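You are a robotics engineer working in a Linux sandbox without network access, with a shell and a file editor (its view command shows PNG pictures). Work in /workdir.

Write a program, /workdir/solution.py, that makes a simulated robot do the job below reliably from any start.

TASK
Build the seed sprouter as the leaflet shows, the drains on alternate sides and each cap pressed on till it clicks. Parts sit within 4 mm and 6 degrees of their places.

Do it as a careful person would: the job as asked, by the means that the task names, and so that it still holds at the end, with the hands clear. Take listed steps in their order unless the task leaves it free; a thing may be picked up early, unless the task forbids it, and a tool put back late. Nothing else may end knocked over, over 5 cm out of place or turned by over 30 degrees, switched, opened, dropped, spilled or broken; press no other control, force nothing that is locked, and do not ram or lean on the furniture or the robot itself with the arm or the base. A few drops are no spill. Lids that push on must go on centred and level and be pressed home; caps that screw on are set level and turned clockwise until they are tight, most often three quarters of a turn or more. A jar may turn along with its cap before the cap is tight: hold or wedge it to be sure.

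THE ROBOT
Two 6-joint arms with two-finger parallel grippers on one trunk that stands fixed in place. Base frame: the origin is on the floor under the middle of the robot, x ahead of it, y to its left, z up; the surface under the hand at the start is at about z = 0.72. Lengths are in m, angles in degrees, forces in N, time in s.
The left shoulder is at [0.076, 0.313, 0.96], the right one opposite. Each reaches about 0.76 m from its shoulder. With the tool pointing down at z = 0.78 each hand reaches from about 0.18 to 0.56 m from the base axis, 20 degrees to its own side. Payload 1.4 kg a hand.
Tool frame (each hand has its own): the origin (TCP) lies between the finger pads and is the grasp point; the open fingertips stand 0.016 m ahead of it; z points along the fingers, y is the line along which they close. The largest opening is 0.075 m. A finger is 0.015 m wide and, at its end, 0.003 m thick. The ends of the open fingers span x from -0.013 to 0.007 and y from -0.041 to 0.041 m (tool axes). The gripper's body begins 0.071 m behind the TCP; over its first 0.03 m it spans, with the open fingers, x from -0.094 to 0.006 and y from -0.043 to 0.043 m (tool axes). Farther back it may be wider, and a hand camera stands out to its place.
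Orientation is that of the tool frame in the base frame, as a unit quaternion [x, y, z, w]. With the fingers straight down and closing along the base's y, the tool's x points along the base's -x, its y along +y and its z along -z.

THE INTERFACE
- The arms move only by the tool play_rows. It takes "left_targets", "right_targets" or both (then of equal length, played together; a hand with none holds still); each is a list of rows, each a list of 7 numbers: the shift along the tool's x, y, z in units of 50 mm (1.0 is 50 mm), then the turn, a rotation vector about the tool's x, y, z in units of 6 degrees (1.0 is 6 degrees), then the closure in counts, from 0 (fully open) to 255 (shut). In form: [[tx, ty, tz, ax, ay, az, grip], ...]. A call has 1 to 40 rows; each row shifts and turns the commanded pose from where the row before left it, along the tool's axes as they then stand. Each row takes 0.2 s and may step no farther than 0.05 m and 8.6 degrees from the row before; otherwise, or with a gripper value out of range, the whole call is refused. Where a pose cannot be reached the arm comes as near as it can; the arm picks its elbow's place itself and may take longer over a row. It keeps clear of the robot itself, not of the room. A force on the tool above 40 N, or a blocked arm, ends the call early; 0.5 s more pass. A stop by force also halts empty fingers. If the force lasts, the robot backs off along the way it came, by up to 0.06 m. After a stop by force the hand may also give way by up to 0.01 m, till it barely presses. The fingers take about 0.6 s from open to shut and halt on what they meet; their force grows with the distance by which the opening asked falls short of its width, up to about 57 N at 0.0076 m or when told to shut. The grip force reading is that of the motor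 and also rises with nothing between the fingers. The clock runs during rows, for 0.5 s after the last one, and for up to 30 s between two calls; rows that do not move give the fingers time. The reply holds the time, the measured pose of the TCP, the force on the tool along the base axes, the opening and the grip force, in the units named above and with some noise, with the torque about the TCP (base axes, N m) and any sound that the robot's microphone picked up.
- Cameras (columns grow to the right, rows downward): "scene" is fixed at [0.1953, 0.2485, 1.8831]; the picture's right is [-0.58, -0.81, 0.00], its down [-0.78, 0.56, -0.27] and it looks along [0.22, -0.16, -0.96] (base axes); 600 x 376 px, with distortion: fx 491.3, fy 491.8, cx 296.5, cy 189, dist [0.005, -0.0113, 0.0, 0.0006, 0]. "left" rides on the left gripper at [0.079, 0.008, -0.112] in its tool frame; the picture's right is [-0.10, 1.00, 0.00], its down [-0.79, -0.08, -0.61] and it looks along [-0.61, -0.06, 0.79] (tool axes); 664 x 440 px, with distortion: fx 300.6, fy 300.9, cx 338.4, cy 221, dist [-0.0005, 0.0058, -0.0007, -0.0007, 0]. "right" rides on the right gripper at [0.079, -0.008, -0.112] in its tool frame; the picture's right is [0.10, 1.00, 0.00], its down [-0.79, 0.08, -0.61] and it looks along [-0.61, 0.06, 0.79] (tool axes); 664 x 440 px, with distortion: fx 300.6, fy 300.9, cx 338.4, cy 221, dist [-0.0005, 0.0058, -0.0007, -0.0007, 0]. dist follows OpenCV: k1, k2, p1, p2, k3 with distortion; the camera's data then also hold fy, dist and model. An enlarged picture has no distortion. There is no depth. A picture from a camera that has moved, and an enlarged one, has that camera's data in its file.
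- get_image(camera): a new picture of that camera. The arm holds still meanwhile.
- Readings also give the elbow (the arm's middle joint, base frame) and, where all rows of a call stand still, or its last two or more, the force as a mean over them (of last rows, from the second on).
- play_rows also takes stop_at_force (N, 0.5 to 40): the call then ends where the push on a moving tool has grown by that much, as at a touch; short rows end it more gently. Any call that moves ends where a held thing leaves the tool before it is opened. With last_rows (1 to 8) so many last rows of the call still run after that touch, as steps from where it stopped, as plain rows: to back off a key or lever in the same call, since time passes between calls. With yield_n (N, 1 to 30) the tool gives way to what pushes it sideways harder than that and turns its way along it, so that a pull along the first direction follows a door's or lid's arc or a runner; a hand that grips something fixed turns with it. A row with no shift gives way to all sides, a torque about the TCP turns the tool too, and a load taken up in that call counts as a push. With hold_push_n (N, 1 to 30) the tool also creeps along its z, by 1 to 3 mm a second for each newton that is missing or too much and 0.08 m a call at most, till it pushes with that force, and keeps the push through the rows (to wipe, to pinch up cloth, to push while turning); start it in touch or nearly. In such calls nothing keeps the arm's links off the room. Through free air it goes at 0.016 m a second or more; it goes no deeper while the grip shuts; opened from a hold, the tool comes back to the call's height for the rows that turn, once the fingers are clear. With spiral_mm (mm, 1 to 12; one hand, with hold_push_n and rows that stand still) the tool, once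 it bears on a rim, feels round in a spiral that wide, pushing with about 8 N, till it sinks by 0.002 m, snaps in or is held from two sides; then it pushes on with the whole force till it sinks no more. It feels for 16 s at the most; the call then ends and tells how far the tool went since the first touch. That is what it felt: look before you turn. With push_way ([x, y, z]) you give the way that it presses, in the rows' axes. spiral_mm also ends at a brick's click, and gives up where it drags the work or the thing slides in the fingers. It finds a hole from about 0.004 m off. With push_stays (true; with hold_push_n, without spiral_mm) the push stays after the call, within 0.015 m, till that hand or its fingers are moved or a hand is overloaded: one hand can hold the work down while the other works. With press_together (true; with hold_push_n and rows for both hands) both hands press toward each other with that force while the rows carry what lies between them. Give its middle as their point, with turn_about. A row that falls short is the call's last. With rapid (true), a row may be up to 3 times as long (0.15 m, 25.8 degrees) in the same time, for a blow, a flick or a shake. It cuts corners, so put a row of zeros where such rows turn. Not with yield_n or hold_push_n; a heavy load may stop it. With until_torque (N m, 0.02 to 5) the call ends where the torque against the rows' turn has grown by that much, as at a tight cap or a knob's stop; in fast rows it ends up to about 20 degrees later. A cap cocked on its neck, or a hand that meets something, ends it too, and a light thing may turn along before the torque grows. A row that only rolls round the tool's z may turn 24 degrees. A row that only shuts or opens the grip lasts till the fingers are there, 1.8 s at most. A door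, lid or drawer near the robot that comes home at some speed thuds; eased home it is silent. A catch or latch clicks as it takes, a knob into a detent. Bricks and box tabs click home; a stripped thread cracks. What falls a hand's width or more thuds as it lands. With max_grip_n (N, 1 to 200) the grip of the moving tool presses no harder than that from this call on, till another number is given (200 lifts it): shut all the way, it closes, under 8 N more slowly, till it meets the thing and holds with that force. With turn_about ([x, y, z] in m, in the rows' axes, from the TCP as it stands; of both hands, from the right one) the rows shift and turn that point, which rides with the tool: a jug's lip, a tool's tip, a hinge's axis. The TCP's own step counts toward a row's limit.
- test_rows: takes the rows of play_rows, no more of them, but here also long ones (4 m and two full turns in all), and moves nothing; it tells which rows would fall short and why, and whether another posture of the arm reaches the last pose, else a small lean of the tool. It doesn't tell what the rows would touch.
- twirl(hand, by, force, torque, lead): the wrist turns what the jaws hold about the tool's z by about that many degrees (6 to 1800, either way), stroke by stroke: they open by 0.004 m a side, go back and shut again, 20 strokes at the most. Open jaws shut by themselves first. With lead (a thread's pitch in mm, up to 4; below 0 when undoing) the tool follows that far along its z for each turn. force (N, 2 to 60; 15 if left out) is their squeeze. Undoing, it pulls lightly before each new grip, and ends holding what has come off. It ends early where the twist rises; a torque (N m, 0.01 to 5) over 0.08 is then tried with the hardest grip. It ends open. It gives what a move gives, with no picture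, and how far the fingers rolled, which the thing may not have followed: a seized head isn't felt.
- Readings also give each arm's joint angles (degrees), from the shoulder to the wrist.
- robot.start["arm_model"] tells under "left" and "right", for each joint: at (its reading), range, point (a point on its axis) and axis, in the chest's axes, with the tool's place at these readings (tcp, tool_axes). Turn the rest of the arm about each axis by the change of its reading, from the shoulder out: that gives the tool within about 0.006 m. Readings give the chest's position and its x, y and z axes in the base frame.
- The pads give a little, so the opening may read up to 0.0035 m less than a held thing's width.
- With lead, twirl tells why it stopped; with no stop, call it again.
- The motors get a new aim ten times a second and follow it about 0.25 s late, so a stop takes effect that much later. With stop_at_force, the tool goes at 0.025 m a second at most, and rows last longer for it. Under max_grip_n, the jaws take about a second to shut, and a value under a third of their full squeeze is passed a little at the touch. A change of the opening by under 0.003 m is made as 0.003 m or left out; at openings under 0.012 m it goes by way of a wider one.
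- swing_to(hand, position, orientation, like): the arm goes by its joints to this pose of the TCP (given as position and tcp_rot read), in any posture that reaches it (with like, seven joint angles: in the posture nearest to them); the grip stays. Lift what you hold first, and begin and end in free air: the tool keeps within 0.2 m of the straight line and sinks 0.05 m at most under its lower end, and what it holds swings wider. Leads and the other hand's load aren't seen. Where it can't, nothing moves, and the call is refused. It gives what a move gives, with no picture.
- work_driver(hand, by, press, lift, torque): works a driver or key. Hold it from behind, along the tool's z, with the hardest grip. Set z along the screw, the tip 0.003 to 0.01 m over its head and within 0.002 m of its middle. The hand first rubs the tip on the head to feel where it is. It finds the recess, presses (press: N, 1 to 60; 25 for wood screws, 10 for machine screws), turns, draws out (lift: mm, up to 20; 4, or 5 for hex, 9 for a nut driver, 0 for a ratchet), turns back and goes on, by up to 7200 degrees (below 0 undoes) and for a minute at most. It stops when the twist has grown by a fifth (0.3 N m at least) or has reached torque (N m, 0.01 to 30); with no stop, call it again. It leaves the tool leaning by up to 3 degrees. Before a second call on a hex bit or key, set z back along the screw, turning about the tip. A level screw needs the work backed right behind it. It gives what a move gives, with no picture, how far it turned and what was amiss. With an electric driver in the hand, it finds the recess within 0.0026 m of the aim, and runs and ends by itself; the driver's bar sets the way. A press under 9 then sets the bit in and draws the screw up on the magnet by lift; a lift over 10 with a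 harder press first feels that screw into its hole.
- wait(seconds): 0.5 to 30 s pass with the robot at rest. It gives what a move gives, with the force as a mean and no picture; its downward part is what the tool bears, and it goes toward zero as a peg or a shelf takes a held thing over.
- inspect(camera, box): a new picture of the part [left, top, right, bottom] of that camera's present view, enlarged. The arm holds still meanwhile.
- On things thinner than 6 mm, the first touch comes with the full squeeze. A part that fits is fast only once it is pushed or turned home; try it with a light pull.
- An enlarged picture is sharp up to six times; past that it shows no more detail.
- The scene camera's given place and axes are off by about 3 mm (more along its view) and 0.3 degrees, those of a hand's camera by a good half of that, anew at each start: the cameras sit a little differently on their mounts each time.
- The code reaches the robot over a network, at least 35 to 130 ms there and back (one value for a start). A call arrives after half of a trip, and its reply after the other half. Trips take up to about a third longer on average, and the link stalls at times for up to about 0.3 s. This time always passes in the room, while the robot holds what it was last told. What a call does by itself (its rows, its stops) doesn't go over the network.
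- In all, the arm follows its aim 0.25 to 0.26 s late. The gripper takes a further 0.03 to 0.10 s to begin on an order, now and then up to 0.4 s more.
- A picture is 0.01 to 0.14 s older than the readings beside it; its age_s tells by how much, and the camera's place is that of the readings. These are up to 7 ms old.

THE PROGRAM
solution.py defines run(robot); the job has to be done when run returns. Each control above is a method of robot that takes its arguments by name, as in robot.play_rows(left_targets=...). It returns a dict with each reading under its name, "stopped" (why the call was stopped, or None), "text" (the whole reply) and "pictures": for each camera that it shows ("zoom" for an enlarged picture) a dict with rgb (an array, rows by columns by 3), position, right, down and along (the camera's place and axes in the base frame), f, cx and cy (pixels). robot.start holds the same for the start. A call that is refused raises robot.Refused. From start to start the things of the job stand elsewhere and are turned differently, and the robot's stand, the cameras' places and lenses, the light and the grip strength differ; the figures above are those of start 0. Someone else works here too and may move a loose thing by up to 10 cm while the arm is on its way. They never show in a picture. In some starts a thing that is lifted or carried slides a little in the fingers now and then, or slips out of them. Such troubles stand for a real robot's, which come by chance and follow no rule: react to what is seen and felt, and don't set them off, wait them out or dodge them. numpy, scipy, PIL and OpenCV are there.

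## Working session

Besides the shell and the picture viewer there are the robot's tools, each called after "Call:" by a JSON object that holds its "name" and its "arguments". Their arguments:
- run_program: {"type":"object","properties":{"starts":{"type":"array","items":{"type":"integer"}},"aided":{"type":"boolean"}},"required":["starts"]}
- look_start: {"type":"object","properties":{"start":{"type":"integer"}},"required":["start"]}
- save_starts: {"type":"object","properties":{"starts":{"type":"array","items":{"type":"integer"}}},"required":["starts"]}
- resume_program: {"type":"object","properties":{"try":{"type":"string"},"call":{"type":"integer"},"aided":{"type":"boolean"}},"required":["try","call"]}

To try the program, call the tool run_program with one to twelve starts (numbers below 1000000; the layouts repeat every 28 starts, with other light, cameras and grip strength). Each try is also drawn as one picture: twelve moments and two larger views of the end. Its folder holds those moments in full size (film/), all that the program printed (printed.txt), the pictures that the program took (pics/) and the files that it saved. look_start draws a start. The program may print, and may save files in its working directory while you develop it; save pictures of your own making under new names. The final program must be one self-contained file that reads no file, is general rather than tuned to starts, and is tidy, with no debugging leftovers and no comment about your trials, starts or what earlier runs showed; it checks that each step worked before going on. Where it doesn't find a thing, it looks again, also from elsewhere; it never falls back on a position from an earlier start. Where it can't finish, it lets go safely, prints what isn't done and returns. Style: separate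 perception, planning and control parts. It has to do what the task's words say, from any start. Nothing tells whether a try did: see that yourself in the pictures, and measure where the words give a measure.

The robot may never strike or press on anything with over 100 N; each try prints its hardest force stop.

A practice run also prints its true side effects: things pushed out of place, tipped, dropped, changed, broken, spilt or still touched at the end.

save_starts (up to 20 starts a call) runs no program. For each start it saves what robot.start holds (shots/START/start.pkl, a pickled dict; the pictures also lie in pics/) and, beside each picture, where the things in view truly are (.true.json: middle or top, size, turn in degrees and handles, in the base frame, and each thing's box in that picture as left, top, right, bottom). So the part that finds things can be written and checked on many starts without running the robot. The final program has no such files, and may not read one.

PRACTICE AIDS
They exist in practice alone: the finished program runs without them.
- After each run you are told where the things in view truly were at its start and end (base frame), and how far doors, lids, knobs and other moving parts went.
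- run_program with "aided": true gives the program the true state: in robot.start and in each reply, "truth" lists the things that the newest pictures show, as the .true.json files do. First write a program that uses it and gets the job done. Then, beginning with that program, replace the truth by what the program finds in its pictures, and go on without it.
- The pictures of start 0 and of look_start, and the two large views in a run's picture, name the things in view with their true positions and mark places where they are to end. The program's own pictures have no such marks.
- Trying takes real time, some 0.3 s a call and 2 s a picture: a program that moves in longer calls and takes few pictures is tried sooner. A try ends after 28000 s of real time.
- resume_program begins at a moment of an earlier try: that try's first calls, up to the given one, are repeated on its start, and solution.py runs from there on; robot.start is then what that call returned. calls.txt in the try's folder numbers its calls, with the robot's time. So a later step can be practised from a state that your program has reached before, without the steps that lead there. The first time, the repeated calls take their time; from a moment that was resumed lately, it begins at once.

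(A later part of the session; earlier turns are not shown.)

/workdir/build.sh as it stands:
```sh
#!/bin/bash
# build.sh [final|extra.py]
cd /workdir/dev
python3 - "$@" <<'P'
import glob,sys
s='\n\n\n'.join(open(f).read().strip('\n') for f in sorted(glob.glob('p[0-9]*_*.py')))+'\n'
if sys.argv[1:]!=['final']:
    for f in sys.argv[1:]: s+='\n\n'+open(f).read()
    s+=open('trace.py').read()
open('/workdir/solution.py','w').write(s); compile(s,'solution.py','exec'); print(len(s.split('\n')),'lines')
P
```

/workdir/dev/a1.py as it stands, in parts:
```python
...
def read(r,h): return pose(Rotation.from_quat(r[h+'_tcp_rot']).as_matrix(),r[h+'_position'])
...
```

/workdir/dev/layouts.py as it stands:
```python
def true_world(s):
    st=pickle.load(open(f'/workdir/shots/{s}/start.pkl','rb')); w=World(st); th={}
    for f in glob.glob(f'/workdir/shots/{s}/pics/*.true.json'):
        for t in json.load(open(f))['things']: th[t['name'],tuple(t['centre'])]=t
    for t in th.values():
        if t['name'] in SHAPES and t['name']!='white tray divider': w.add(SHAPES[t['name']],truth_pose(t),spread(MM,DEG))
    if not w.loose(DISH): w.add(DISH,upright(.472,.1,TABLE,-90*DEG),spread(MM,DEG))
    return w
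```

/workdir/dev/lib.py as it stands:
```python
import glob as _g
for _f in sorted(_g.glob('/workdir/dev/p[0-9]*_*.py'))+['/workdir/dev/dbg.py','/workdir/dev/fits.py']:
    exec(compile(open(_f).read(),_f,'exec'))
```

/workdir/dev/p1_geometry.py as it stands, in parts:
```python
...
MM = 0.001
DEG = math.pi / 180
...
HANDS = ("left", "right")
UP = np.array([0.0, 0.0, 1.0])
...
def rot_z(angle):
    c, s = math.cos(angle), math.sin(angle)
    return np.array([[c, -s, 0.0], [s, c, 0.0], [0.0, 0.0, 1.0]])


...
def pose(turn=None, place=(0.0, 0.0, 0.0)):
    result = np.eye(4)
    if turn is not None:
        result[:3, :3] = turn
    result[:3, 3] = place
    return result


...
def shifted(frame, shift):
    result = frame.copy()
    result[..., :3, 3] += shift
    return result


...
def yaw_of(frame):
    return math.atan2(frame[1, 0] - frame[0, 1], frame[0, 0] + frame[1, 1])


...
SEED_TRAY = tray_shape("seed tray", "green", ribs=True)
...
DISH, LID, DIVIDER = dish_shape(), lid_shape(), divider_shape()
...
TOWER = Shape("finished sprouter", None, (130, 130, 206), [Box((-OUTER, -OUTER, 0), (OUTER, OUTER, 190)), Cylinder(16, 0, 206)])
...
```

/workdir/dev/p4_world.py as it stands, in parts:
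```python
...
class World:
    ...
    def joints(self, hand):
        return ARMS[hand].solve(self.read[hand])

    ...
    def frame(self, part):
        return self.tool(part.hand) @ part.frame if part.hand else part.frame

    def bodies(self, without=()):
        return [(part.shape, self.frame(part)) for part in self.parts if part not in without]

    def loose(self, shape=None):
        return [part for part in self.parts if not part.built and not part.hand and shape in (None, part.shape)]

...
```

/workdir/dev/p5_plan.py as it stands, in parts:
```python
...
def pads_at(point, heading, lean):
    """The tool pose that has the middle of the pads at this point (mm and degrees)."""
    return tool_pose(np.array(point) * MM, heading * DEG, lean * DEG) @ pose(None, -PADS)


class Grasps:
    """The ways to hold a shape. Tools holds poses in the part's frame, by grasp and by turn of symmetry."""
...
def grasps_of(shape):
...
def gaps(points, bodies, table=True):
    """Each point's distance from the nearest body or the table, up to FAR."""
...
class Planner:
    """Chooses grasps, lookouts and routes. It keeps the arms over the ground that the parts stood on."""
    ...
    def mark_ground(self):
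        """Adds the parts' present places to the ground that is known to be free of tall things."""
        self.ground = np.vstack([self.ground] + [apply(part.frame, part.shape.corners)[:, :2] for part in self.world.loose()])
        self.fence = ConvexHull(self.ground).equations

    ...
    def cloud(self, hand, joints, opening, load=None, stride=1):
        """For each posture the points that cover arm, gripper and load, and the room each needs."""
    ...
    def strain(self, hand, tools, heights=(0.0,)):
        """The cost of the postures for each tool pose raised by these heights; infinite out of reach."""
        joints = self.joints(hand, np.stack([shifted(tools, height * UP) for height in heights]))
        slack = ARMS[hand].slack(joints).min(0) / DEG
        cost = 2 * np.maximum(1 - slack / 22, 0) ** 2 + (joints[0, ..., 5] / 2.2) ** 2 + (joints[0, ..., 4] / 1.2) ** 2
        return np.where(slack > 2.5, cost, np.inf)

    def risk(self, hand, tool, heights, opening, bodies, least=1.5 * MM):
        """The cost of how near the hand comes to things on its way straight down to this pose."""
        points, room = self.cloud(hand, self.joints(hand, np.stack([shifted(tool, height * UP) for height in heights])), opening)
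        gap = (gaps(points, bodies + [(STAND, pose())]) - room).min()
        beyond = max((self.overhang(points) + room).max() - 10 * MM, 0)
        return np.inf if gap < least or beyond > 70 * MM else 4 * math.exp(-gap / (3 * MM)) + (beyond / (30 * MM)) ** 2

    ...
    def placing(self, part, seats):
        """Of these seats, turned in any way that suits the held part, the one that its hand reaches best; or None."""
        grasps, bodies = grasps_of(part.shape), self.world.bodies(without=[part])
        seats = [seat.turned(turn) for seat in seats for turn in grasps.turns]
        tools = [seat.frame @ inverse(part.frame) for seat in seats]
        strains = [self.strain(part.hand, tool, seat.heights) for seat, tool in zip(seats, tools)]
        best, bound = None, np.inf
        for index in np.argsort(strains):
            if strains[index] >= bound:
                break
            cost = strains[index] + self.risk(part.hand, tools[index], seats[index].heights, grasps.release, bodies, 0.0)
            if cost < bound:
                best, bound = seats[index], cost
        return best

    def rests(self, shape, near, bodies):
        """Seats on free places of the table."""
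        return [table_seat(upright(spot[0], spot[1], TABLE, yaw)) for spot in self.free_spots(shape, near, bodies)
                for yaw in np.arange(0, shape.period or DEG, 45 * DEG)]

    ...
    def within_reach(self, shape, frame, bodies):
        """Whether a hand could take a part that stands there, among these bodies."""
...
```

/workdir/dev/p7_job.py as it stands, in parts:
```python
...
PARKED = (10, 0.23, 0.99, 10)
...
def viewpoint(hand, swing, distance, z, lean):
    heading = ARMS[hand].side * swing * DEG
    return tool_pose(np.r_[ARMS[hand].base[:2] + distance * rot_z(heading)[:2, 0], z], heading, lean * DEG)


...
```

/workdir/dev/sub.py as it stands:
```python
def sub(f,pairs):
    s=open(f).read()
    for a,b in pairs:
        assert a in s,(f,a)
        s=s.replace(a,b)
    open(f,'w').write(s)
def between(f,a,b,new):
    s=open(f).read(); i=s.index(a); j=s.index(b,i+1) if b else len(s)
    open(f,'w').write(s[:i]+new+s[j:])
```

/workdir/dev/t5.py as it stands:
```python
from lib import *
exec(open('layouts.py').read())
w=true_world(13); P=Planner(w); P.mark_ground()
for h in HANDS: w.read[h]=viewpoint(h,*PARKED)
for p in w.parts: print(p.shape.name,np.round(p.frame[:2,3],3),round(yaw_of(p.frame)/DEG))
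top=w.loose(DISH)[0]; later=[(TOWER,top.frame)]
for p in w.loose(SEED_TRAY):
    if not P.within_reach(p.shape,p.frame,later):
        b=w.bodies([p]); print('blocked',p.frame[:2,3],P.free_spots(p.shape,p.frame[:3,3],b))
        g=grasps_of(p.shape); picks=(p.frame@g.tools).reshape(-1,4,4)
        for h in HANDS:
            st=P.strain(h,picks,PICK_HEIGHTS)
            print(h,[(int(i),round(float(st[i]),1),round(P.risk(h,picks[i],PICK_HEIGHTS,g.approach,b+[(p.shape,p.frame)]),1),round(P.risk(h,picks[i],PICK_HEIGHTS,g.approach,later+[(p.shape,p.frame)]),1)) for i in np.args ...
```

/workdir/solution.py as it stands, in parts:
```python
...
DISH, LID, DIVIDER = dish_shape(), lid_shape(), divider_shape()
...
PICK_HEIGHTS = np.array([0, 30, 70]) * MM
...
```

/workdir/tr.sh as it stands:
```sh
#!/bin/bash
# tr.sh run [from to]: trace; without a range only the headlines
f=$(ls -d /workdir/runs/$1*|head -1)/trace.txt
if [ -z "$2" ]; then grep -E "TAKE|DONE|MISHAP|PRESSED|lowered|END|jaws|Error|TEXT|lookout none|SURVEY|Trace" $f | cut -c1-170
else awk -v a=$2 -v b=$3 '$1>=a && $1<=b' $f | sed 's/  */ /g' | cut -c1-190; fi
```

```bash
cd /workdir/dev && cat >> t5.py <<'P'
p=w.loose(SEED_TRAY)[0]; b=w.bodies([p])
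for h in HANDS:
 for side in (0,90,180,270):
  for heading in (0,180):
   for off in (-52,-44,-30,0,30,44,52):
    for z in (30,35):
     for lean in (25,30,34,38,42,45,49,52):
        T=p.frame@pose(rot_z(side*DEG))@pads_at((off,63.5,z),heading,lean)
        st=P.strain(h,T,PICK_HEIGHTS)
        if st<np.inf:
            pts,room=P.cloud(h,P.joints(h,np.stack([shifted(T,x*UP) for x in PICK_HEIGHTS])),0.018)
            g=[(round(float((gaps(pts,[x],False)-room).min()/MM),1),x[0].name) for x in b+[(p.shape,p.frame)]]
            print(h,side,heading,off,z,lean,'st %.1f'%st,sorted(g)[:2],'tower %.0f'%((gaps(pts,later,False)-room).min()/MM))
P
python3 t5.py | tail -n +16
```

```text
left 0 180 30 30 52 st 1.5 [(-1.1, 'drip dish'), (3.3, 'seed tray')] tower -63
left 0 180 30 35 52 st 1.6 [(-1.1, 'drip dish'), (7.3, 'seed tray')] tower -58
left 0 180 44 30 49 st 1.2 [(-0.7, 'seed tray'), (1.3, 'drip dish')] tower -57
left 0 180 44 30 52 st 0.3 [(-1.0, 'seed tray'), (1.3, 'drip dish')] tower -63
left 0 180 44 35 49 st 1.2 [(0.4, 'seed tray'), (1.3, 'drip dish')] tower -52
left 0 180 44 35 52 st 0.3 [(-0.6, 'seed tray'), (1.3, 'drip dish')] tower -58
left 0 180 52 30 49 st 0.5 [(-0.6, 'seed tray'), (2.7, 'drip dish')] tower -57
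left 0 180 52 30 52 st 0.1 [(-0.5, 'seed tray'), (2.7, 'drip dish')] tower -63
left 0 180 52 35 49 st 0.5 [(-0.6, 'seed tray'), (2.7, 'drip dish')] tower -53
left 0 180 52 35 52 st 0.1 [(-0.5, 'seed tray'), (2.7, 'drip dish')] tower -58
left 180 0 -52 30 38 st 1.4 [(-1.2, 'seed tray'), (14.6, 'drip dish')] tower -29
left 180 0 -52 30 42 st 0.1 [(-1.0, 'seed tray'), (5.3, 'drip dish')] tower -31
left 180 0 -52 30 45 st 0.0 [(-0.8, 'seed tray'), (0.6, 'drip dish')] tower -29
left 180 0 -52 30 49 st 0.0 [(-0.6, 'seed tray'), (0.7, 'drip dish')] tower -28
left 180 0 -52 30 52 st 0.0 [(-0.5, 'seed tray'), (0.8, 'drip dish')] tower -26
left 180 0 -52 35 38 st 1.6 [(-1.2, 'seed tray'), (19.5, 'drip dish')] tower -27
left 180 0 -52 35 42 st 0.1 [(-1.0, 'seed tray'), (10.0, 'drip dish')] tower -30
left 180 0 -52 35 45 st 0.0 [(-0.8, 'seed tray'), (3.2, 'drip dish')] tower -29
left 180 0 -52 35 49 st 0.0 [(-0.6, 'seed tray'), (0.7, 'drip dish')] tower -28
left 180 0 -52 35 52 st 0.0 [(-0.5, 'seed tray'), (0.8, 'drip dish')] tower -26
left 180 0 -44 30 42 st 0.5 [(-0.4, 'seed tray'), (4.8, 'drip dish')] tower -31
left 180 0 -44 30 45 st 0.0 [(-0.9, 'seed tray'), (-0.8, 'drip dish')] tower -31
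left 180 0 -44 30 49 st 0.0 [(-0.7, 'seed tray'), (-0.6, 'drip dish')] tower -29
left 180 0 -44 30 52 st 0.0 [(-1.0, 'seed tray'), (-0.6, 'drip dish')] tower -28
left 180 0 -44 35 42 st 0.5 [(2.3, 'seed tray'), (9.7, 'drip dish')] tower -30
left 180 0 -44 35 45 st 0.0 [(1.6, 'seed tray'), (2.6, 'drip dish')] tower -31
left 180 0 -44 35 49 st 0.0 [(-0.6, 'drip dish'), (0.4, 'seed tray')] tower -29
left 180 0 -44 35 52 st 0.0 [(-0.6, 'drip dish'), (-0.6, 'seed tray')] tower -28
left 180 0 -30 30 45 st 0.6 [(-2.9, 'drip dish'), (7.4, 'seed tray')] tower -29
left 180 0 -30 30 49 st 0.0 [(-3.1, 'drip dish'), (5.1, 'seed tray')] tower -31
left 180 0 -30 30 52 st 0.0 [(-3.1, 'drip dish'), (3.3, 'seed tray')] tower -30
left 180 0 -30 35 45 st 0.7 [(2.1, 'drip dish'), (7.5, 'seed tray')] tower -29
left 180 0 -30 35 49 st 0.0 [(-3.1, 'drip dish'), (7.5, 'seed tray')] tower -31
left 180 0 -30 35 52 st 0.0 [(-3.1, 'drip dish'), (7.3, 'seed tray')] tower -30
left 180 0 0 30 52 st 1.0 [(-3.8, 'drip dish'), (-0.5, 'seed tray')] tower -20
left 180 0 0 35 52 st 1.0 [(-3.7, 'drip dish'), (-0.5, 'seed tray')] tower -20
right 0 180 52 30 52 st 1.1 [(-0.5, 'seed tray'), (2.7, 'drip dish')] tower -63
right 0 180 52 35 52 st 1.2 [(-0.5, 'seed tray'), (2.7, 'drip dish')] tower -58
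```

```bash
cd /workdir/dev && python3 - <<'P'
from sub import *
between('p5_plan.py',"        return Grasps(shape, 3, [(pose(rot_z(side * DEG))","    if shape is DIVIDER:\n        return Grasps",'''        stances = ((0, 30), (10, 30), (20, 30), (30, 30), (36, 31), (41, 33), (45, 34), (49, 35))
        return Grasps(shape, 3, [(pose(rot_z(side * DEG)) @ pads_at((offset, 63.5, height), heading, lean),
                                  (lean / 40) ** 2 + (offset / 45) ** 2)
                                 for side in (0, 90, 180, 270) for heading in (0, 180)
                                 for offset in (-44, -37, -22, 0, 22, 37, 44) for lean, height in stances])
''')
P
python3 t4.py 13 3; cd ..; ./build.sh; cp solution.py tmp/sol_a.py
```

```text
13 [rescue seed tray None] seL3.6/0 [rescue seed tray None] diR2.5/38 [rescue seed tray None] siL2.5/20 [rescue seed tray None] seL1.9/30 [rescue seed tray None] diR2.6/38 [rescue seed tray None] siL2.2/20 [rescue seed tray None] FAIL seed tray [rescue seed tray None] diR3.4/38 [rescue seed tray None] siL3.5/0 [rescue seed tray None] waR4.2/45 [rescue seed tray None] siL4.7/38 [rescue seed tray None] liR3.6/38 [rescue seed tray None] veL3.5/30 48s
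3 seL1.8/10 diL2.6/38 NOLOOK siL1.7/10 seL2.5/30 diL3.0/45 siL1.7/10 R6.6/45:seL1.2/20 diR3.4/45 siL2.8/30 R4.9/0:waL1.3/10 siL4.3/0 liR3.5/45 veL3.5/30 44s
2072 lines
```

```bash
cd /workdir/dev && cat > t5.py <<'P'
from lib import *
exec(open('layouts.py').read())
w=true_world(13); P=Planner(w); P.mark_ground()
for h in HANDS: w.read[h]=viewpoint(h,*PARKED)
top=w.loose(DISH)[0]; later=[(TOWER,top.frame)]
p=w.loose(SEED_TRAY)[0]; b=w.bodies([p]); g=grasps_of(p.shape); picks=(p.frame@g.tools).reshape(-1,4,4)
h='left'; st=P.strain(h,picks,PICK_HEIGHTS)
ok=[(int(i),round(float(st[i]),1),round(P.risk(h,picks[i],PICK_HEIGHTS,g.approach,b+[(p.shape,p.frame)]),1)) for i in np.argsort(st)[:np.isfinite(st).sum()]]; print(ok)
for r in P.rests(p.shape,p.frame[:3,3],b):
    print(np.round(r.frame[:2,3],2),round(yaw_of(r.frame)/DEG),P.within_reach(p.shape,r.frame,later),[(round(float(P.strain(h,r.frame@g.tools[i,0],r.heights)),1),round(P.risk(h,r.frame@g.tools[i,0],r.heights,g.release,b+[(p.shape,r.frame)]),1)) for i,_,k in ok if k<np.inf])
P
python3 t5.py
```

```text
[(239, 0.0, inf), (231, 0.0, inf), (230, 0.0, inf), (247, 0.2, inf), (238, 0.2, inf), (229, 0.9, inf), (111, 1.2, inf)]
[0.32 0.02] 0 True []
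[0.32 0.02] 45 True []
[0.32 0.02] 90 True []
[0.32 0.02] 135 True []
[0.32 0.02] 180 True []
[0.32 0.02] -135 True []
[0.32 0.02] -90 True []
[0.32 0.02] -45 True []
[ 0.28 -0.08] 0 True []
[ 0.28 -0.08] 45 True []
[ 0.28 -0.08] 90 True []
[ 0.28 -0.08] 135 True []
[ 0.28 -0.08] 180 True []
[ 0.28 -0.08] -135 True []
[ 0.28 -0.08] -90 True []
[ 0.28 -0.08] -45 True []
[ 0.28 -0.18] 0 True []
[ 0.28 -0.18] 45 True []
[ 0.28 -0.18] 90 True []
[ 0.28 -0.18] 135 True []
[ 0.28 -0.18] 180 True []
[ 0.28 -0.18] -135 True []
[ 0.28 -0.18] -90 True []
[ 0.28 -0.18] -45 True []
```

```bash
cd /workdir/dev && python3 - <<'P'
from sub import *
sub('p5_plan.py',[('(36, 31), (41, 33), (45, 34), (49, 35))','(36, 31), (40, 33), (43, 35), (47, 35))'),('(-44, -37, -22, 0, 22, 37, 44)','(-45, -38, -22, 0, 22, 38, 45)'),
('least=1.5 * MM):','least=-MM):'),('grasps.release, bodies, 0.0)','grasps.release, bodies, -2 * MM)')])
P
python3 t4.py 13; cd ..; ./build.sh; cp solution.py tmp/sol_a.py
```

```text
13 [rescue seed tray l3.7/43] seL1.8/10 diR2.5/38 siL2.5/20 seL1.6/20 diR2.6/38 siL2.2/20 seL5.2/0 diR3.6/45 siL4.0/38 waL5.0/47 siL4.7/38 liR3.6/45 veL3.9/30 34s
2072 lines
```

Call:
{"name": "run_program", "arguments": {"starts": [1,2,3,5,8,13]}}

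```text
start 1: the program ran to its end; ended at 823 s after 737 calls; force stops 0; side effects: none; picture: runs/014_start1/film.png
truly, at the start (base frame, m): green seed tray middle [0.34, 0.209, 0.741], turned -88.0 degrees; white tray divider middle [0.328, -0.253, 0.739], turned -96.0 degrees; green seed tray middle [0.427, 0.372, 0.741], turned -90.0 degrees; white tray divider middle [0.324, -0.293, 0.739], turned -96.0 degrees; green seed tray middle [0.322, 0.552, 0.741], turned 109.0 degrees; white tray divider middle [0.32, -0.333, 0.739], turned -96.0 degrees; blue water tray middle [0.375, -0.123, 0.741], turned -88.0 degrees; sprouter lid middle [0.694, -0.201, 0.74], turned -90.0 degrees; red siphon cap middle [0.657, 0.492, 0.73], turned -124.0 degrees; red siphon cap middle [0.6, 0.165, 0.73], turned -166.0 degrees; red siphon cap middle [0.231, 0.318, 0.73], turned 65.0 degrees; red siphon cap middle [0.542, 0.129, 0.73], turned -76.0 degrees; yellow vent cap middle [0.531, 0.412, 0.728], turned 95.0 degrees; white drip dish middle [0.422, 0.05, 0.743], turned -90.0 degrees; divider holder middle [0.324, -0.293, 0.728], turned -96.0 degrees
truly, at the end (base frame, m): green seed tray middle [0.423, 0.05, 0.78], turned -90.0 degrees; green seed tray middle [0.424, 0.05, 0.85], turned -90.0 degrees; green seed tray middle [0.423, 0.05, 0.815], turned 90.0 degrees; blue water tray middle [0.425, 0.05, 0.885], turned 89.0 degrees; sprouter lid middle [0.425, 0.051, 0.919], turned -91.0 degrees; red siphon cap middle [0.425, 0.083, 0.885], turned -139.0 degrees; red siphon cap middle [0.424, 0.017, 0.85], turned 163.0 degrees; red siphon cap middle [0.424, 0.083, 0.815], turned 2.0 degrees; yellow vent cap middle [0.425, 0.051, 0.938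], turned 48.0 degrees; divider holder middle [0.324, -0.293, 0.728], turned -96.0 degrees; froth sieve middle [0.397, -0.45, 0.734], turned -90.0 degrees; feed hopper middle [0.517, -0.45, 0.741], turned -90.0 degrees; juicer lid middle [0.422, -0.582, 0.768], turned 90.0 degrees; white drip dish middle [0.422, 0.05, 0.743], turned -90.0 degrees
the seed tray does not sit right
The sprouter is built.

start 2: the program ran to its end; ended at 781 s after 742 calls; force stops 0; side effects: none; picture: runs/014_start2/film.png
truly, at the start (base frame, m): green seed tray middle [0.524, 0.18, 0.741], turned 178.0 degrees; white tray divider middle [0.501, -0.271, 0.739], turned -81.0 degrees; green seed tray middle [0.331, 0.286, 0.741], turned -57.0 degrees; white tray divider middle [0.507, -0.311, 0.739], turned -81.0 degrees; green seed tray middle [0.414, 0.521, 0.741], turned -71.0 degrees; white tray divider middle [0.514, -0.35, 0.739], turned -81.0 degrees; blue water tray middle [0.57, -0.062, 0.741], turned 1.0 degrees; sprouter lid middle [0.319, -0.183, 0.74], turned 155.0 degrees; red siphon cap middle [0.521, 0.401, 0.73], turned 29.0 degrees; red siphon cap middle [0.469, 0.314, 0.73], turned 118.0 degrees; red siphon cap middle [0.494, 0.356, 0.73], turned 18.0 degrees; red siphon cap middle [0.645, 0.205, 0.73], turned -82.0 degrees; yellow vent cap middle [0.671, 0.369, 0.728], turned 132.0 degrees; white drip dish middle [0.422, 0.0, 0.743], turned -90.0 degrees; divider holder middle [0.507, -0.311, 0.728], turned -81.0 degrees
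truly, at the end (base frame, m): green seed tray middle [0.422, -0.002, 0.815], turned 90.0 degrees; green seed tray middle [0.423, -0.001, 0.78], turned -90.0 degrees; green seed tray middle [0.423, -0.002, 0.85], turned -90.0 degrees; blue water tray middle [0.422, -0.003, 0.885], turned 90.0 degrees; sprouter lid middle [0.423, -0.004, 0.919], turned -180.0 degrees; red siphon cap middle [0.422, 0.031, 0.815], turned -46.0 degrees; red siphon cap middle [0.423, -0.034, 0.78], turned 43.0 degrees; red siphon cap middle [0.423, -0.035, 0.85], turned -28.0 degrees; red siphon cap middle [0.422, 0.03, 0.885], turned -152.0 degrees; yellow vent cap middle [0.423, -0.004, 0.938], turned 73.0 degrees; froth sieve middle [0.397, -0.5, 0.734], turned -90.0 degrees; divider holder middle [0.508, -0.313, 0.728], turned -81.0 degrees; feed hopper middle [0.517, -0.5, 0.741], turned -90.0 degrees; juicer lid middle [0.422, -0.632, 0.768], turned 90.0 degrees; white drip dish middle [0.422, 0.0, 0.743], turned -90.0 degrees
the siphon cap does not go in
the siphon cap does not go in
The sprouter is built.

start 3: the program ran to its end; ended at 802 s after 687 calls; force stops 0; side effects: none; picture: runs/014_start3/film.png
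truly, at the start (base frame, m): green seed tray middle [0.641, 0.058, 0.741], turned -169.0 degrees; white tray divider middle [0.435, -0.195, 0.739], turned -123.0 degrees; green seed tray middle [0.5, 0.377, 0.741], turned 60.0 degrees; white tray divider middle [0.414, -0.229, 0.739], turned -123.0 degrees; green seed tray middle [0.601, 0.563, 0.741], turned -110.0 degrees; white tray divider middle [0.392, -0.263, 0.739], turned -123.0 degrees; blue water tray middle [0.455, -0.056, 0.741], turned -95.0 degrees; sprouter lid middle [0.594, -0.233, 0.74], turned -92.0 degrees; red siphon cap middle [0.516, 0.23, 0.73], turned 78.0 degrees; red siphon cap middle [0.628, 0.424, 0.73], turned 5.0 degrees; red siphon cap middle [0.565, 0.202, 0.73], turned -65.0 degrees; red siphon cap middle [0.257, 0.161, 0.73], turned -61.0 degrees; yellow vent cap middle [0.645, 0.294, 0.728], turned 78.0 degrees; divider holder middle [0.414, -0.229, 0.728], turned -123.0 degrees; white drip dish middle [0.472, 0.1, 0.743], turned -90.0 degrees; froth sieve middle [0.447, -0.4, 0.734], turned -90.0 degrees
truly, at the end (base frame, m): green seed tray middle [0.475, 0.1, 0.85], turned -90.0 degrees; green seed tray middle [0.473, 0.099, 0.78], turned -90.0 degrees; green seed tray middle [0.474, 0.1, 0.815], turned 90.0 degrees; blue water tray middle [0.475, 0.1, 0.885], turned 90.0 degrees; sprouter lid middle [0.476, 0.1, 0.919], turned -90.0 degrees; red siphon cap middle [0.475, 0.133, 0.885], turned 26.0 degrees; yellow vent cap middle [0.476, 0.1, 0.938], turned 47.0 degrees; froth sieve middle [0.447, -0.4, 0.734], turned -90.0 degrees; divider holder middle [0.414, -0.228, 0.728], turned -122.0 degrees; juicer lid middle [0.472, -0.532, 0.768], turned 90.0 degrees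; feed hopper middle [0.567, -0.4, 0.741], turned -90.0 degrees; white drip dish middle [0.472, 0.1, 0.743], turned -90.0 degrees; grey pulp cup middle [0.452, -0.665, 0.767], turned -90.0 degrees
the right arm was stopped: stopped in row 9 (right hand): the held thing left the tool; the commanded pose is now the measured one
the lid is not where it was
The sprouter is built.

start 5: the program ran to its end; ended at 1255 s after 1079 calls; force stops 0; side effects: none; picture: runs/014_start5/film.png
truly, at the start (base frame, m): green seed tray middle [0.453, 0.259, 0.741], turned -89.0 degrees; white tray divider middle [0.44, -0.227, 0.739], turned -94.0 degrees; green seed tray middle [0.341, 0.448, 0.741], turned 97.0 degrees; white tray divider middle [0.437, -0.267, 0.739], turned -94.0 degrees; green seed tray middle [0.333, 0.618, 0.741], turned -11.0 degrees; white tray divider middle [0.434, -0.307, 0.739], turned -94.0 degrees; blue water tray middle [0.432, -0.068, 0.741], turned -93.0 degrees; sprouter lid middle [0.793, -0.2, 0.74], turned -21.0 degrees; red siphon cap middle [0.694, 0.508, 0.73], turned 6.0 degrees; red siphon cap middle [0.465, 0.489, 0.73], turned 83.0 degrees; red siphon cap middle [0.467, 0.435, 0.73], turned 23.0 degrees; red siphon cap middle [0.685, 0.47, 0.73], turned -107.0 degrees; yellow vent cap middle [0.615, 0.177, 0.728], turned -56.0 degrees; white drip dish middle [0.472, 0.1, 0.743], turned -90.0 degrees; divider holder middle [0.437, -0.267, 0.728], turned -94.0 degrees
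truly, at the end (base frame, m): green seed tray middle [0.473, 0.1, 0.78], turned -90.0 degrees; green seed tray middle [0.474, 0.1, 0.815], turned 90.0 degrees; green seed tray middle [0.474, 0.1, 0.85], turned -90.0 degrees; blue water tray middle [0.475, 0.101, 0.885], turned 90.0 degrees; sprouter lid middle [0.794, -0.2, 0.74], turned -21.0 degrees; red siphon cap middle [0.475, 0.134, 0.885], turned -9.0 degrees; yellow vent cap middle [0.615, 0.177, 0.728], turned -56.0 degrees; froth sieve middle [0.447, -0.4, 0.734], turned -90.0 degrees; divider holder middle [0.437, -0.265, 0.728], turned -95.0 degrees; juicer lid middle [0.472, -0.532, 0.768], turned 90.0 degrees; feed hopper middle [0.567, -0.4, 0.741], turned -90.0 degrees; white drip dish middle [0.472, 0.1, 0.743], turned -90.0 degrees; grey pulp cup middle [0.452, -0.665, 0.767], turned -90.0 degrees
the siphon cap does not line up
the siphon cap does not line up
the siphon cap does not line up
no lid is within reach
no lid is within reach
no lid is within reach
no lid is within reach
no lid is within reach
no lid is within reach
no lid is within reach
no lid is within reach
no lid is within reach
Not done: lid, vent cap

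start 8: the program ran to its end; ended at 635 s after 571 calls; force stops 0; side effects: none; picture: runs/014_start8/film.png
truly, at the start (base frame, m): green seed tray middle [0.432, 0.176, 0.741], turned -175.0 degrees; white tray divider middle [0.342, -0.242, 0.739], turned -111.0 degrees; green seed tray middle [0.408, 0.332, 0.741], turned -87.0 degrees; white tray divider middle [0.327, -0.279, 0.739], turned -111.0 degrees; green seed tray middle [0.341, 0.508, 0.741], turned 38.0 degrees; white tray divider middle [0.313, -0.316, 0.739], turned -111.0 degrees; blue water tray middle [0.494, -0.177, 0.741], turned 177.0 degrees; sprouter lid middle [0.613, -0.356, 0.74], turned 166.0 degrees; red siphon cap middle [0.542, 0.327, 0.73], turned -175.0 degrees; red siphon cap middle [0.758, 0.289, 0.73], turned -35.0 degrees; red siphon cap middle [0.599, 0.108, 0.73], turned 141.0 degrees; red siphon cap middle [0.598, 0.411, 0.73], turned -74.0 degrees; yellow vent cap middle [0.53, 0.377, 0.728], turned 44.0 degrees; white drip dish middle [0.422, 0.0, 0.743], turned -90.0 degrees; divider holder middle [0.327, -0.279, 0.728], turned -111.0 degrees
truly, at the end (base frame, m): green seed tray middle [0.423, 0.0, 0.815], turned 90.0 degrees; white tray divider middle [0.425, -0.001, 0.851], turned -90.0 degrees; green seed tray middle [0.423, 0.0, 0.78], turned -90.0 degrees; white tray divider middle [0.424, 0.0, 0.816], turned -90.0 degrees; green seed tray middle [0.424, -0.001, 0.85], turned -90.0 degrees; white tray divider middle [0.423, 0.001, 0.781], turned -90.0 degrees; blue water tray middle [0.424, -0.001, 0.885], turned 90.0 degrees; sprouter lid middle [0.613, -0.356, 0.74], turned 166.0 degrees; red siphon cap middle [0.758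, 0.289, 0.73], turned -35.0 degrees; red siphon cap middle [0.423, 0.033, 0.815], turned 155.0 degrees; yellow vent cap middle [0.53, 0.377, 0.728], turned 44.0 degrees; divider holder middle [0.328, -0.279, 0.728], turned -112.0 degrees; froth sieve middle [0.397, -0.5, 0.734], turned -90.0 degrees; feed hopper middle [0.517, -0.5, 0.741], turned -90.0 degrees; juicer lid middle [0.422, -0.632, 0.768], turned 90.0 degrees; white drip dish middle [0.422, 0.0, 0.743], turned -90.0 degrees
the seed tray does not go in
the siphon cap does not line up
no siphon cap is within reach
no siphon cap is within reach
no siphon cap is within reach
no siphon cap is within reach
no siphon cap is within reach
no siphon cap is within reach
no siphon cap is within reach
no siphon cap is within reach
no siphon cap is within reach
Not done: siphon cap, lid, vent cap

start 13: the program ran to its end; ended at 879 s after 824 calls; force stops 0; side effects: none; picture: runs/014_start13/film.png
truly, at the start (base frame, m): green seed tray middle [0.708, 0.043, 0.741], turned 170.0 degrees; white tray divider middle [0.399, -0.26, 0.739], turned -67.0 degrees; green seed tray middle [0.339, 0.292, 0.741], turned 133.0 degrees; white tray divider middle [0.414, -0.297, 0.739], turned -67.0 degrees; green seed tray middle [0.362, 0.499, 0.741], turned 135.0 degrees; white tray divider middle [0.43, -0.334, 0.739], turned -67.0 degrees; blue water tray middle [0.464, -0.11, 0.741], turned -13.0 degrees; sprouter lid middle [0.651, -0.155, 0.74], turned 110.0 degrees; red siphon cap middle [0.577, 0.409, 0.73], turned 56.0 degrees; red siphon cap middle [0.649, 0.44, 0.73], turned -22.0 degrees; red siphon cap middle [0.476, 0.155, 0.73], turned 64.0 degrees; red siphon cap middle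 [0.581, 0.287, 0.73], turned -150.0 degrees; yellow vent cap middle [0.557, 0.211, 0.728], turned 79.0 degrees; white drip dish middle [0.522, 0.05, 0.743], turned -90.0 degrees; divider holder middle [0.414, -0.297, 0.728], turned -67.0 degrees; froth sieve middle [0.497, -0.45, 0.734], turned -90.0 degrees
truly, at the end (base frame, m): green seed tray middle [0.523, 0.05, 0.78], turned -90.0 degrees; white tray divider middle [0.523, 0.05, 0.781], turned -90.0 degrees; green seed tray middle [0.524, 0.05, 0.815], turned 90.0 degrees; white tray divider middle [0.524, 0.05, 0.816], turned -90.0 degrees; green seed tray middle [0.525, 0.051, 0.85], turned -90.0 degrees; white tray divider middle [0.525, 0.051, 0.851], turned -90.0 degrees; blue water tray middle [0.525, 0.051, 0.885], turned 90.0 degrees; sprouter lid middle [0.526, 0.052, 0.919], turned 90.0 degrees; red siphon cap middle [0.524, 0.018, 0.85], turned 109.0 degrees; yellow vent cap middle [0.526, 0.052, 0.938], turned 64.0 degrees; divider holder middle [0.414, -0.297, 0.728], turned -67.0 degrees; froth sieve middle [0.497, -0.45, 0.734], turned -90.0 degrees; juicer lid middle [0.522, -0.582, 0.768], turned 90.0 degrees; feed hopper middle [0.617, -0.45, 0.741], turned -90.0 degrees; white drip dish middle [0.522, 0.05, 0.743], turned -90.0 degrees
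the siphon cap does not go in
the siphon cap does not go in
The sprouter is built.
```

```bash
cd /workdir; for r in runs/014*; do echo "== $r"; cat $r/printed.txt | head -20; done
```

```text
== runs/014_start1
the seed tray does not sit right
The sprouter is built.
== runs/014_start13
the siphon cap does not go in
the siphon cap does not go in
The sprouter is built.
== runs/014_start2
the siphon cap does not go in
the siphon cap does not go in
The sprouter is built.
== runs/014_start3
the right arm was stopped: stopped in row 9 (right hand): the held thing left the tool; the commanded pose is now the measured one
the lid is not where it was
The sprouter is built.
== runs/014_start5
the siphon cap does not line up
the siphon cap does not line up
the siphon cap does not line up
no lid is within reach
no lid is within reach
no lid is within reach
no lid is within reach
no lid is within reach
no lid is within reach
no lid is within reach
no lid is within reach
no lid is within reach
Not done: lid, vent cap
== runs/014_start8
the seed tray does not go in
the siphon cap does not line up
no siphon cap is within reach
no siphon cap is within reach
no siphon cap is within reach
no siphon cap is within reach
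no siphon cap is within reach
no siphon cap is within reach
no siphon cap is within reach
no siphon cap is within reach
no siphon cap is within reach
Not done: siphon cap, lid, vent cap
```

```bash
cd /workdir
sed -i 's/TAKE|DONE/TAKE|DRAG|DONE/' tr.sh; ./tr.sh 014_start5 | sed 's/  */ /g' | awk 'NR<=14 || /DRAG|MISHAP|END/' | head -50; echo; ./tr.sh 014_start8 | sed 's/  */ /g' | grep -v "TEXT\|PRESSED" | head -34
```

```text
 59 47.6 SURVEY missing [] errors ['[-8.9 -1.0 -3.7|-0.9 2.0 -1.0]', '[-8.6 1.2 -5.0|1.5 4.1 -1.1]']
 59 47.6 DRAG lid (785,-198,-0.0 y69.1 t0.0) right lean 50 cost 1.5 to (735,-205,-0.0 y69.1 t0.0)
 78 69.2 TAKE seed tray (444,260,-0.0 y-88.6 t0.0) left lean 0 cost 1.0 
 112 107.0 lowered [0.4 -0.3 -0.6|-0.0 -0.0 0.2] lag 2.3
 120 110.7 DONE seed tray rel [0.1 0.0 -0.4|0.0 0.0 0.1] at (462,102,38.6 y-89.9 t0.0)
 120 110.7 DRAG lid (783,-197,-0.0 y69.2 t0.0) right lean 50 cost 1.7 to (734,-204,-0.0 y69.2 t0.0)
 139 133.7 TAKE divider (424,-305,8.0 y85.9 t0.0) right lean 38 cost 2.5 
 188 190.9 lowered [-0.3 -0.3 -2.0|-0.1 -0.2 -0.1] lag 2.1
 196 194.4 DONE divider rel [0.3 0.3 -0.5|-0.3 -0.0 -0.1] at (461,104,49.4 y89.9 t0.3)
 196 194.4 DRAG lid (782,-198,-0.0 y69.0 t0.0) right lean 50 cost 1.4 to (732,-205,-0.0 y69.0 t0.0)
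 222 224.6 TAKE siphon cap (457,436,0.0 y0.0 t0.0) left lean 0 cost 1.6 
 257 267.2 lowered [0.4 0.4 0.8|0.1 -0.0 0.0] lag 2.4
 262 270.4 TEXT heard: snap
 263 271.6 PRESSED clicked True
 267 274.8 DRAG lid (782,-203,-0.0 y68.8 t0.0) right lean 50 cost 1.5 to (732,-210,-0.0 y68.8 t0.0)
 320 337.0 DRAG lid (782,-199,-0.0 y69.0 t0.0) right lean 50 cost 1.6 to (732,-206,-0.0 y69.0 t0.0)
 393 416.3 DRAG lid (780,-201,-0.0 y68.8 t0.0) right lean 50 cost 1.4 to (731,-208,-0.0 y68.8 t0.0)
 448 477.4 MISHAP the siphon cap does not line up
 467 486.7 MISHAP the siphon cap does not line up
 486 496.1 MISHAP the siphon cap does not line up
 519 523.8 DRAG lid (780,-204,-0.0 y68.8 t0.0) right lean 50 cost 1.5 to (731,-210,-0.0 y68.8 t0.0)
 571 587.8 DRAG lid (782,-201,0.0 y69.0 t0.0) right lean 50 cost 1.5 to (732,-208,0.0 y69.0 t0.0)
 656 676.9 DRAG lid (780,-204,-0.0 y68.8 t0.0) right lean 50 cost 1.4 to (731,-211,-0.0 y68.8 t0.0)
 717 754.7 DRAG lid (780,-204,-0.0 y68.7 t0.0) right lean 50 cost 1.6 to (730,-211,-0.0 y68.7 t0.0)
 755 809.6 DRAG lid (778,-203,0.0 y68.5 t0.0) right lean 50 cost 1.4 to (728,-210,0.0 y68.5 t0.0)
 822 887.7 DRAG lid (780,-205,-0.0 y68.6 t0.0) right lean 50 cost 1.7 to (730,-211,-0.0 y68.6 t0.0)
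 889 967.9 DRAG lid (780,-205,0.0 y68.7 t0.0) right lean 50 cost 1.5 to (730,-211,0.0 y68.7 t0.0)
 911 993.5 MISHAP no lid is within reach
 911 993.5 DRAG lid (780,-205,0.0 y68.7 t0.0) right lean 50 cost 1.5 to (731,-211,0.0 y68.7 t0.0)
 935 1025.1 MISHAP no lid is within reach
 935 1025.1 DRAG lid (780,-204,0.0 y68.7 t0.0) right lean 50 cost 1.4 to (730,-211,0.0 y68.7 t0.0)
 955 1053.1 MISHAP no lid is within reach
 955 1053.1 DRAG lid (780,-205,-0.0 y68.7 t0.0) right lean 50 cost 1.4 to (730,-211,-0.0 y68.7 t0.0)
 975 1083.8 MISHAP no lid is within reach
 975 1083.8 DRAG lid (780,-205,-0.0 y68.7 t0.0) right lean 50 cost 1.5 to (731,-211,-0.0 y68.7 t0.0)
 997 1116.2 MISHAP no lid is within reach
 997 1116.2 DRAG lid (781,-205,-0.0 y68.7 t0.0) right lean 50 cost 1.5 to (731,-211,-0.0 y68.7 t0.0)
1017 1147.2 MISHAP no lid is within reach
1017 1147.2 DRAG lid (780,-204,0.0 y68.7 t0.0) right lean 50 cost 1.4 to (731,-211,0.0 y68.7 t0.0)
1037 1178.8 MISHAP no lid is within reach
1037 1178.8 DRAG lid (780,-204,0.0 y68.7 t0.0) right lean 50 cost 1.5 to (731,-211,0.0 y68.7 t0.0)
1057 1210.6 MISHAP no lid is within reach
1057 1210.6 DRAG lid (781,-205,0.0 y68.8 t0.0) right lean 50 cost 1.5 to (731,-211,0.0 y68.8 t0.0)
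1078 1243.2 MISHAP no lid is within reach
1079 1255.3 END cpu 196

 60 43.8 SURVEY missing [] errors ['[4.2 2.8 2.9|2.6 -1.9 -4.2]', '[0.6 -0.2 2.1|-0.9 1.0 -2.5]']
 60 43.8 TAKE seed tray (413,335,-0.0 y-86.7 t0.0) left lean 0 cost 1.0 
 90 76.2 lowered [0.7 -4.1 0.5|-1.2 0.2 0.1] lag 3.0
 93 77.8 MISHAP the seed tray does not go in
 118 100.9 lowered [0.2 -0.0 -0.6|0.1 0.1 0.1] lag 2.2
 126 104.3 DONE seed tray rel [-0.2 -0.1 -0.1|0.1 0.1 0.0] at (426,5,39.0 y-90.5 t0.1)
 126 104.3 TAKE divider (317,-314,7.8 y68.5 t0.1) right lean 10 cost 1.2 
 171 156.7 lowered [0.2 0.4 -0.4|0.3 0.0 -0.1] lag 1.8
 179 160.3 DONE divider rel [0.1 -0.0 -0.5|-1.1 0.0 -0.1] at (425,4,49.5 y89.4 t1.1)
 179 160.3 TAKE siphon cap (547,328,0.0 y-0.0 t0.0) left lean 10 cost 1.8 
 218 205.9 lowered [0.4 -0.7 0.9|-0.1 -0.1 0.0] lag 1.2
 227 213.2 DONE siphon cap rel [0.0 0.0 0.0|0.0 0.0 0.0] at (425,-29,49.9 y-0.4 t0.1)
 227 213.2 TAKE seed tray (436,178,-0.0 y-174.7 t0.0) left lean 10 cost 1.4 
 256 254.8 lowered [1.1 0.1 -1.4|0.1 0.2 0.4] lag 1.9
 261 258.1 DONE seed tray rel [1.3 -0.2 -0.2|-0.1 -0.1 0.3] at (426,3,73.8 y89.9 t0.1)
 261 258.1 TAKE divider (330,-278,7.8 y68.4 t0.1) right lean 10 cost 1.2 
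 318 324.8 lowered [1.3 0.1 -0.8|-0.0 0.1 0.0] lag 1.3
 326 328.2 DONE divider rel [1.1 -0.0 -0.5|-0.7 0.1 0.2] at (427,2,84.2 y90.1 t0.8)
 326 328.2 TAKE siphon cap (603,108,-0.0 y0.0 t0.0) left lean 30 cost 3.0 
 355 367.0 lowered [0.9 1.0 0.0|0.1 -0.4 0.0] lag 1.9
 364 375.4 DONE siphon cap rel [0.0 0.0 0.0|0.0 0.0 0.0] at (426,35,84.8 y14.9 t0.1)
 364 375.4 TAKE seed tray (347,510,-0.0 y38.0 t0.0) left lean 10 cost 1.5 
 395 419.0 lowered [0.4 -0.3 0.4|-0.4 -0.1 -0.2] lag 1.7
 403 422.5 DONE seed tray rel [-0.0 0.1 0.2|0.0 0.0 -0.1] at (426,2,109.0 y-90.2 t0.1)
 403 422.5 TAKE divider (345,-241,7.8 y68.2 t0.1) right lean 20 cost 1.5 
 451 480.7 lowered [1.0 -0.3 -1.3|-0.1 -0.1 -0.2] lag 2.4
 459 484.2 DONE divider rel [0.7 -0.8 -0.7|-1.5 0.4 -0.5] at (427,1,119.3 y89.2 t1.6)
 459 484.2 TAKE siphon cap (604,411,-0.0 y-0.0 t0.0) left lean 30 cost 3.1 
 498 535.1 MISHAP the siphon cap does not line up
 522 559.8 lowered [0.8 -0.3 0.6|-0.4 -0.2 0.0] lag 3.3
 532 570.0 DONE siphon cap rel [0.0 0.0 0.0|0.0 0.0 0.0] at (426,-31,120.0 y-90.3 t0.1)
 532 570.0 TAKE water tray (497,-178,0.1 y176.5 t0.0) right lean 20 cost 2.2 
 563 611.8 lowered [-0.5 -0.5 -0.3|0.0 -0.2 -0.1] lag 2.5
 569 615.0 DONE water tray rel [-0.1 -0.3 -0.2|-0.1 0.0 -0.0] at (426,1,143.8 y89.6 t0.2)
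```

```bash
cd /workdir; ./tr.sh 014_start5 59 78 | grep -v "ADD\|^ *[a-z].*(.*y.*)$" | cut -c1-160 | tail -32; ./tr.sh 014_start8 82 93 | cut -c1-160
```

```text
 59 47.6 fit s x6.2 seed tray n176 m0.35 0.04 r0.00 [0.0 -0.0 -0.1|-0.1 0.0 -0.0] sd [1.3 1.7 0.8|0.3 0.3 0.4]
 59 47.6 SURVEY missing [] errors ['[-8.9 -1.0 -3.7|-0.9 2.0 -1.0]', '[-8.6 1.2 -5.0|1.5 4.1 -1.1]']
 59 47.6 DRAG lid (785,-198,-0.0 y69.1 t0.0) right lean 50 cost 1.5 to (735,-205,-0.0 y69.1 t0.0)
 60 52.9 play r 18 d=466.1 g255 (738.5 -208.3 113.4) F [-7.7, -1.8, 0.7] o=0.0 
 61 52.9 fit r x2.1 lid n88 m0.97 0.57 r0.00 [-1.5 3.6 3.1|0.2 -0.4 0.1] sd [5.9 5.7 6.2|1.2 1.2 1.2]
 62 54.9 play r 6 d=7.0 g255 (735.1 -203.4 109.9) F [-2.8, -0.1, 0.1] o=0.0 
 63 54.9 fit r x2.2 lid n93 m0.97 0.57 r0.00 [0.1 -0.3 0.8|0.1 -0.1 -0.1] sd [1.2 1.1 1.1|0.5 0.5 0.5]
 64 57.2 play r 8 d=42.4 g255 (737.0 -202.3 69.1) F [-8.3, -1.3, 2.1] o=0.0 
 65 57.2 fit r x2.1 lid n94 m0.97 0.58 r0.00 [-1.2 0.6 -0.9|0.1 -0.1 -0.0] sd [1.8 1.8 1.7|0.6 0.6 0.6]
 66 59.1 play r 6 d=21.8 g255 (735.7 -201.9 48.5) F [-1.8, -0.3, 1.8] o=0.0 
 67 59.1 fit r x2.1 lid n94 m0.96 0.65 r0.00 [-0.3 -1.1 -0.2|0.0 -0.0 -0.1] sd [1.5 1.3 1.3|0.5 0.5 0.5]
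 68 60.3 play r 2 d=2.5 g255 (735.6 -201.3 45.1) F [-5.8, -1.5, 0.9] o=0.0 
 69 61.3 play r 2 d=2.5 g255 (735.6 -201.9 42.6) F [-5.7, -0.1, 2.0] o=0.0 
 70 62.3 play r 2 d=2.5 g255 (737.5 -201.3 42.2) F [-5.3, -0.3, 2.1] o=0.0 
 71 63.3 play r 2 d=2.5 g255 (738.4 -201.2 42.3) F [1.3, -0.3, 1.7] o=0.0 
 72 64.7 play r 4 d=22.9 g255 (738.7 -200.9 40.7) F [-1.6, 0.4, 5.5] o=0.0 
 72 64.7 pushed 5.0 F [-1.6 0.4 5.5] drift [0.3 0.3 -1.6|0.3 -0.1 0.0]
 73 66.6 play r 7 d=54.4 g255 (678.7 -210.1 31.3) F [6.1, 0.3, -0.2] o=0.0 
 73 66.6 pushed 5.0 F [ 6.1 0.3 -0.2] drift [-5.9 -0.9 -11.0|0.0 1.8 -0.1]
 74 69.2 play r 10 d=79.7 g255 (678.4 -210.8 96.6) F [1.0, 0.6, -1.1] o=0.0 
 75 69.2 fit l x1.0 lid n101 m0.96 0.77 r0.00 [4.4 -4.0 -3.9|0.1 0.0 -2.8] sd [23.8 21.0 14.2|1.1 1.1 3.0]
 76 69.2 fit l x6.1 lid n101 m0.97 0.60 r0.00 [1.7 -2.0 -1.5|0.2 0.2 -0.0] sd [15.3 13.4 9.2|1.0 1.0 2.2]
 77 69.2 fit l x2.9 seed tray n176 m0.96 0.76 r0.91 [0.3 -0.3 0.0|-0.1 -0.0 -0.0] sd [4.2 3.7 3.1|0.4 0.4 1.1]
 78 69.2 fit l x4.1 seed tray n176 m0.93 0.77 r0.89 [-0.1 0.0 0.2|0.0 0.0 0.1] sd [1.3 0.9 0.7|0.3 0.3 0.4]
 78 69.2 TAKE seed tray (444,260,-0.0 y-88.6 t0.0) left lean 0 cost 1.0 
 82 69.2 fit l x2.2 drip dish n35 m0.92 0.60 r0.00 [0.7 -0.6 0.1|0.0 -0.1 0.0] sd [1.3 1.3 1.4|0.5 0.5 0.5]
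 83 69.2 fit r x2.3 seed tray n162 m0.95 0.71 r0.90 [-0.2 -2.4 1.1|-0.3 -0.1 -0.1] sd [0.8 0.9 1.2|0.5 0.4 0.4]
 83 69.2 bring to 11.0 from [-0.1 -0.1 23.2|0.2 0.1 0.0]
 84 71.1 play l 5 d=12.3 g255 (424.7 64.1 87.9) F [-0.9, 0.0, 0.4] o=2.4 
 85 72.9 play l 6 d=0.6 g255 (424.4 64.3 87.1) F [0.5, -0.9, -0.6] o=2.4 
 86 72.9 fit l x2.0 drip dish n34 m0.94 0.74 r0.00 [-0.2 -0.0 -0.1|0.3 -0.0 -0.0] sd [1.4 1.4 1.5|0.6 0.5 0.5]
 87 72.9 fit r x2.2 seed tray n162 m0.94 0.73 r0.93 [0.1 -0.9 0.5|-0.1 -0.0 -0.0] sd [0.9 0.9 1.3|0.5 0.5 0.4]
 87 72.9 LOWER from [0.2 -0.3 10.9|0.0 -0.1 0.0] in hand (-1,-64,-681.2 y-26.4 t179.6)
 88 74.2 play l 2 d=7.0 g255 (424.4 63.7 80.6) F [-0.8, 0.5, 1.1] o=2.4 
 89 75.2 play l 2 d=4.8 g255 (424.6 62.3 78.1) F [-3.7, 2.3, 2.3] o=2.4 
 90 76.2 play l 2 d=2.9 g255 (424.7 61.1 75.8) F [-3.6, 2.2, 4.6] o=2.5 
 90 76.2 lowered [0.7 -4.1 0.5|-1.2 0.2 0.1] lag 3.0
 91 76.2 fit l x1.9 drip dish n45 m0.74 0.65 r0.00 [-0.3 1.2 -0.3|0.5 -0.1 -0.3] sd [1.4 1.3 1.5|0.6 0.5 0.5]
 91 76.2 fit l x1.9 drip dish n48 m0.94 0.85 r0.00 [-0.3 3.5 0.1|-0.1 -0.0 -0.4] sd [4.5 4.4 1.5|0.6 0.5 2.9]
 91 76.2 loosen drip dish 3.0
 92 76.2 fit r x2.4 seed tray n161 m0.69 0.70 r0.85 [0.4 -0.2 2.8|-1.2 -0.2 0.0] sd [1.4 1.3 1.3|0.5 0.5 0.5]
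 92 76.2 fit r x2.4 seed tray n162 m0.93 0.68 r0.92 [0.3 -0.4 2.9|-1.6 -0.1 -0.1] sd [5.9 1.4 4.5|0.7 7.1 0.8]
 92 76.2 loosen seed tray 4.1
 93 77.8 play l 3 d=14.7 g255 (424.0 60.5 82.4) F [0.2, 0.2, -3.5] o=2.4 
 93 77.8 loosen seed tray 1.6
 93 77.8 MISHAP the seed tray does not go in
```

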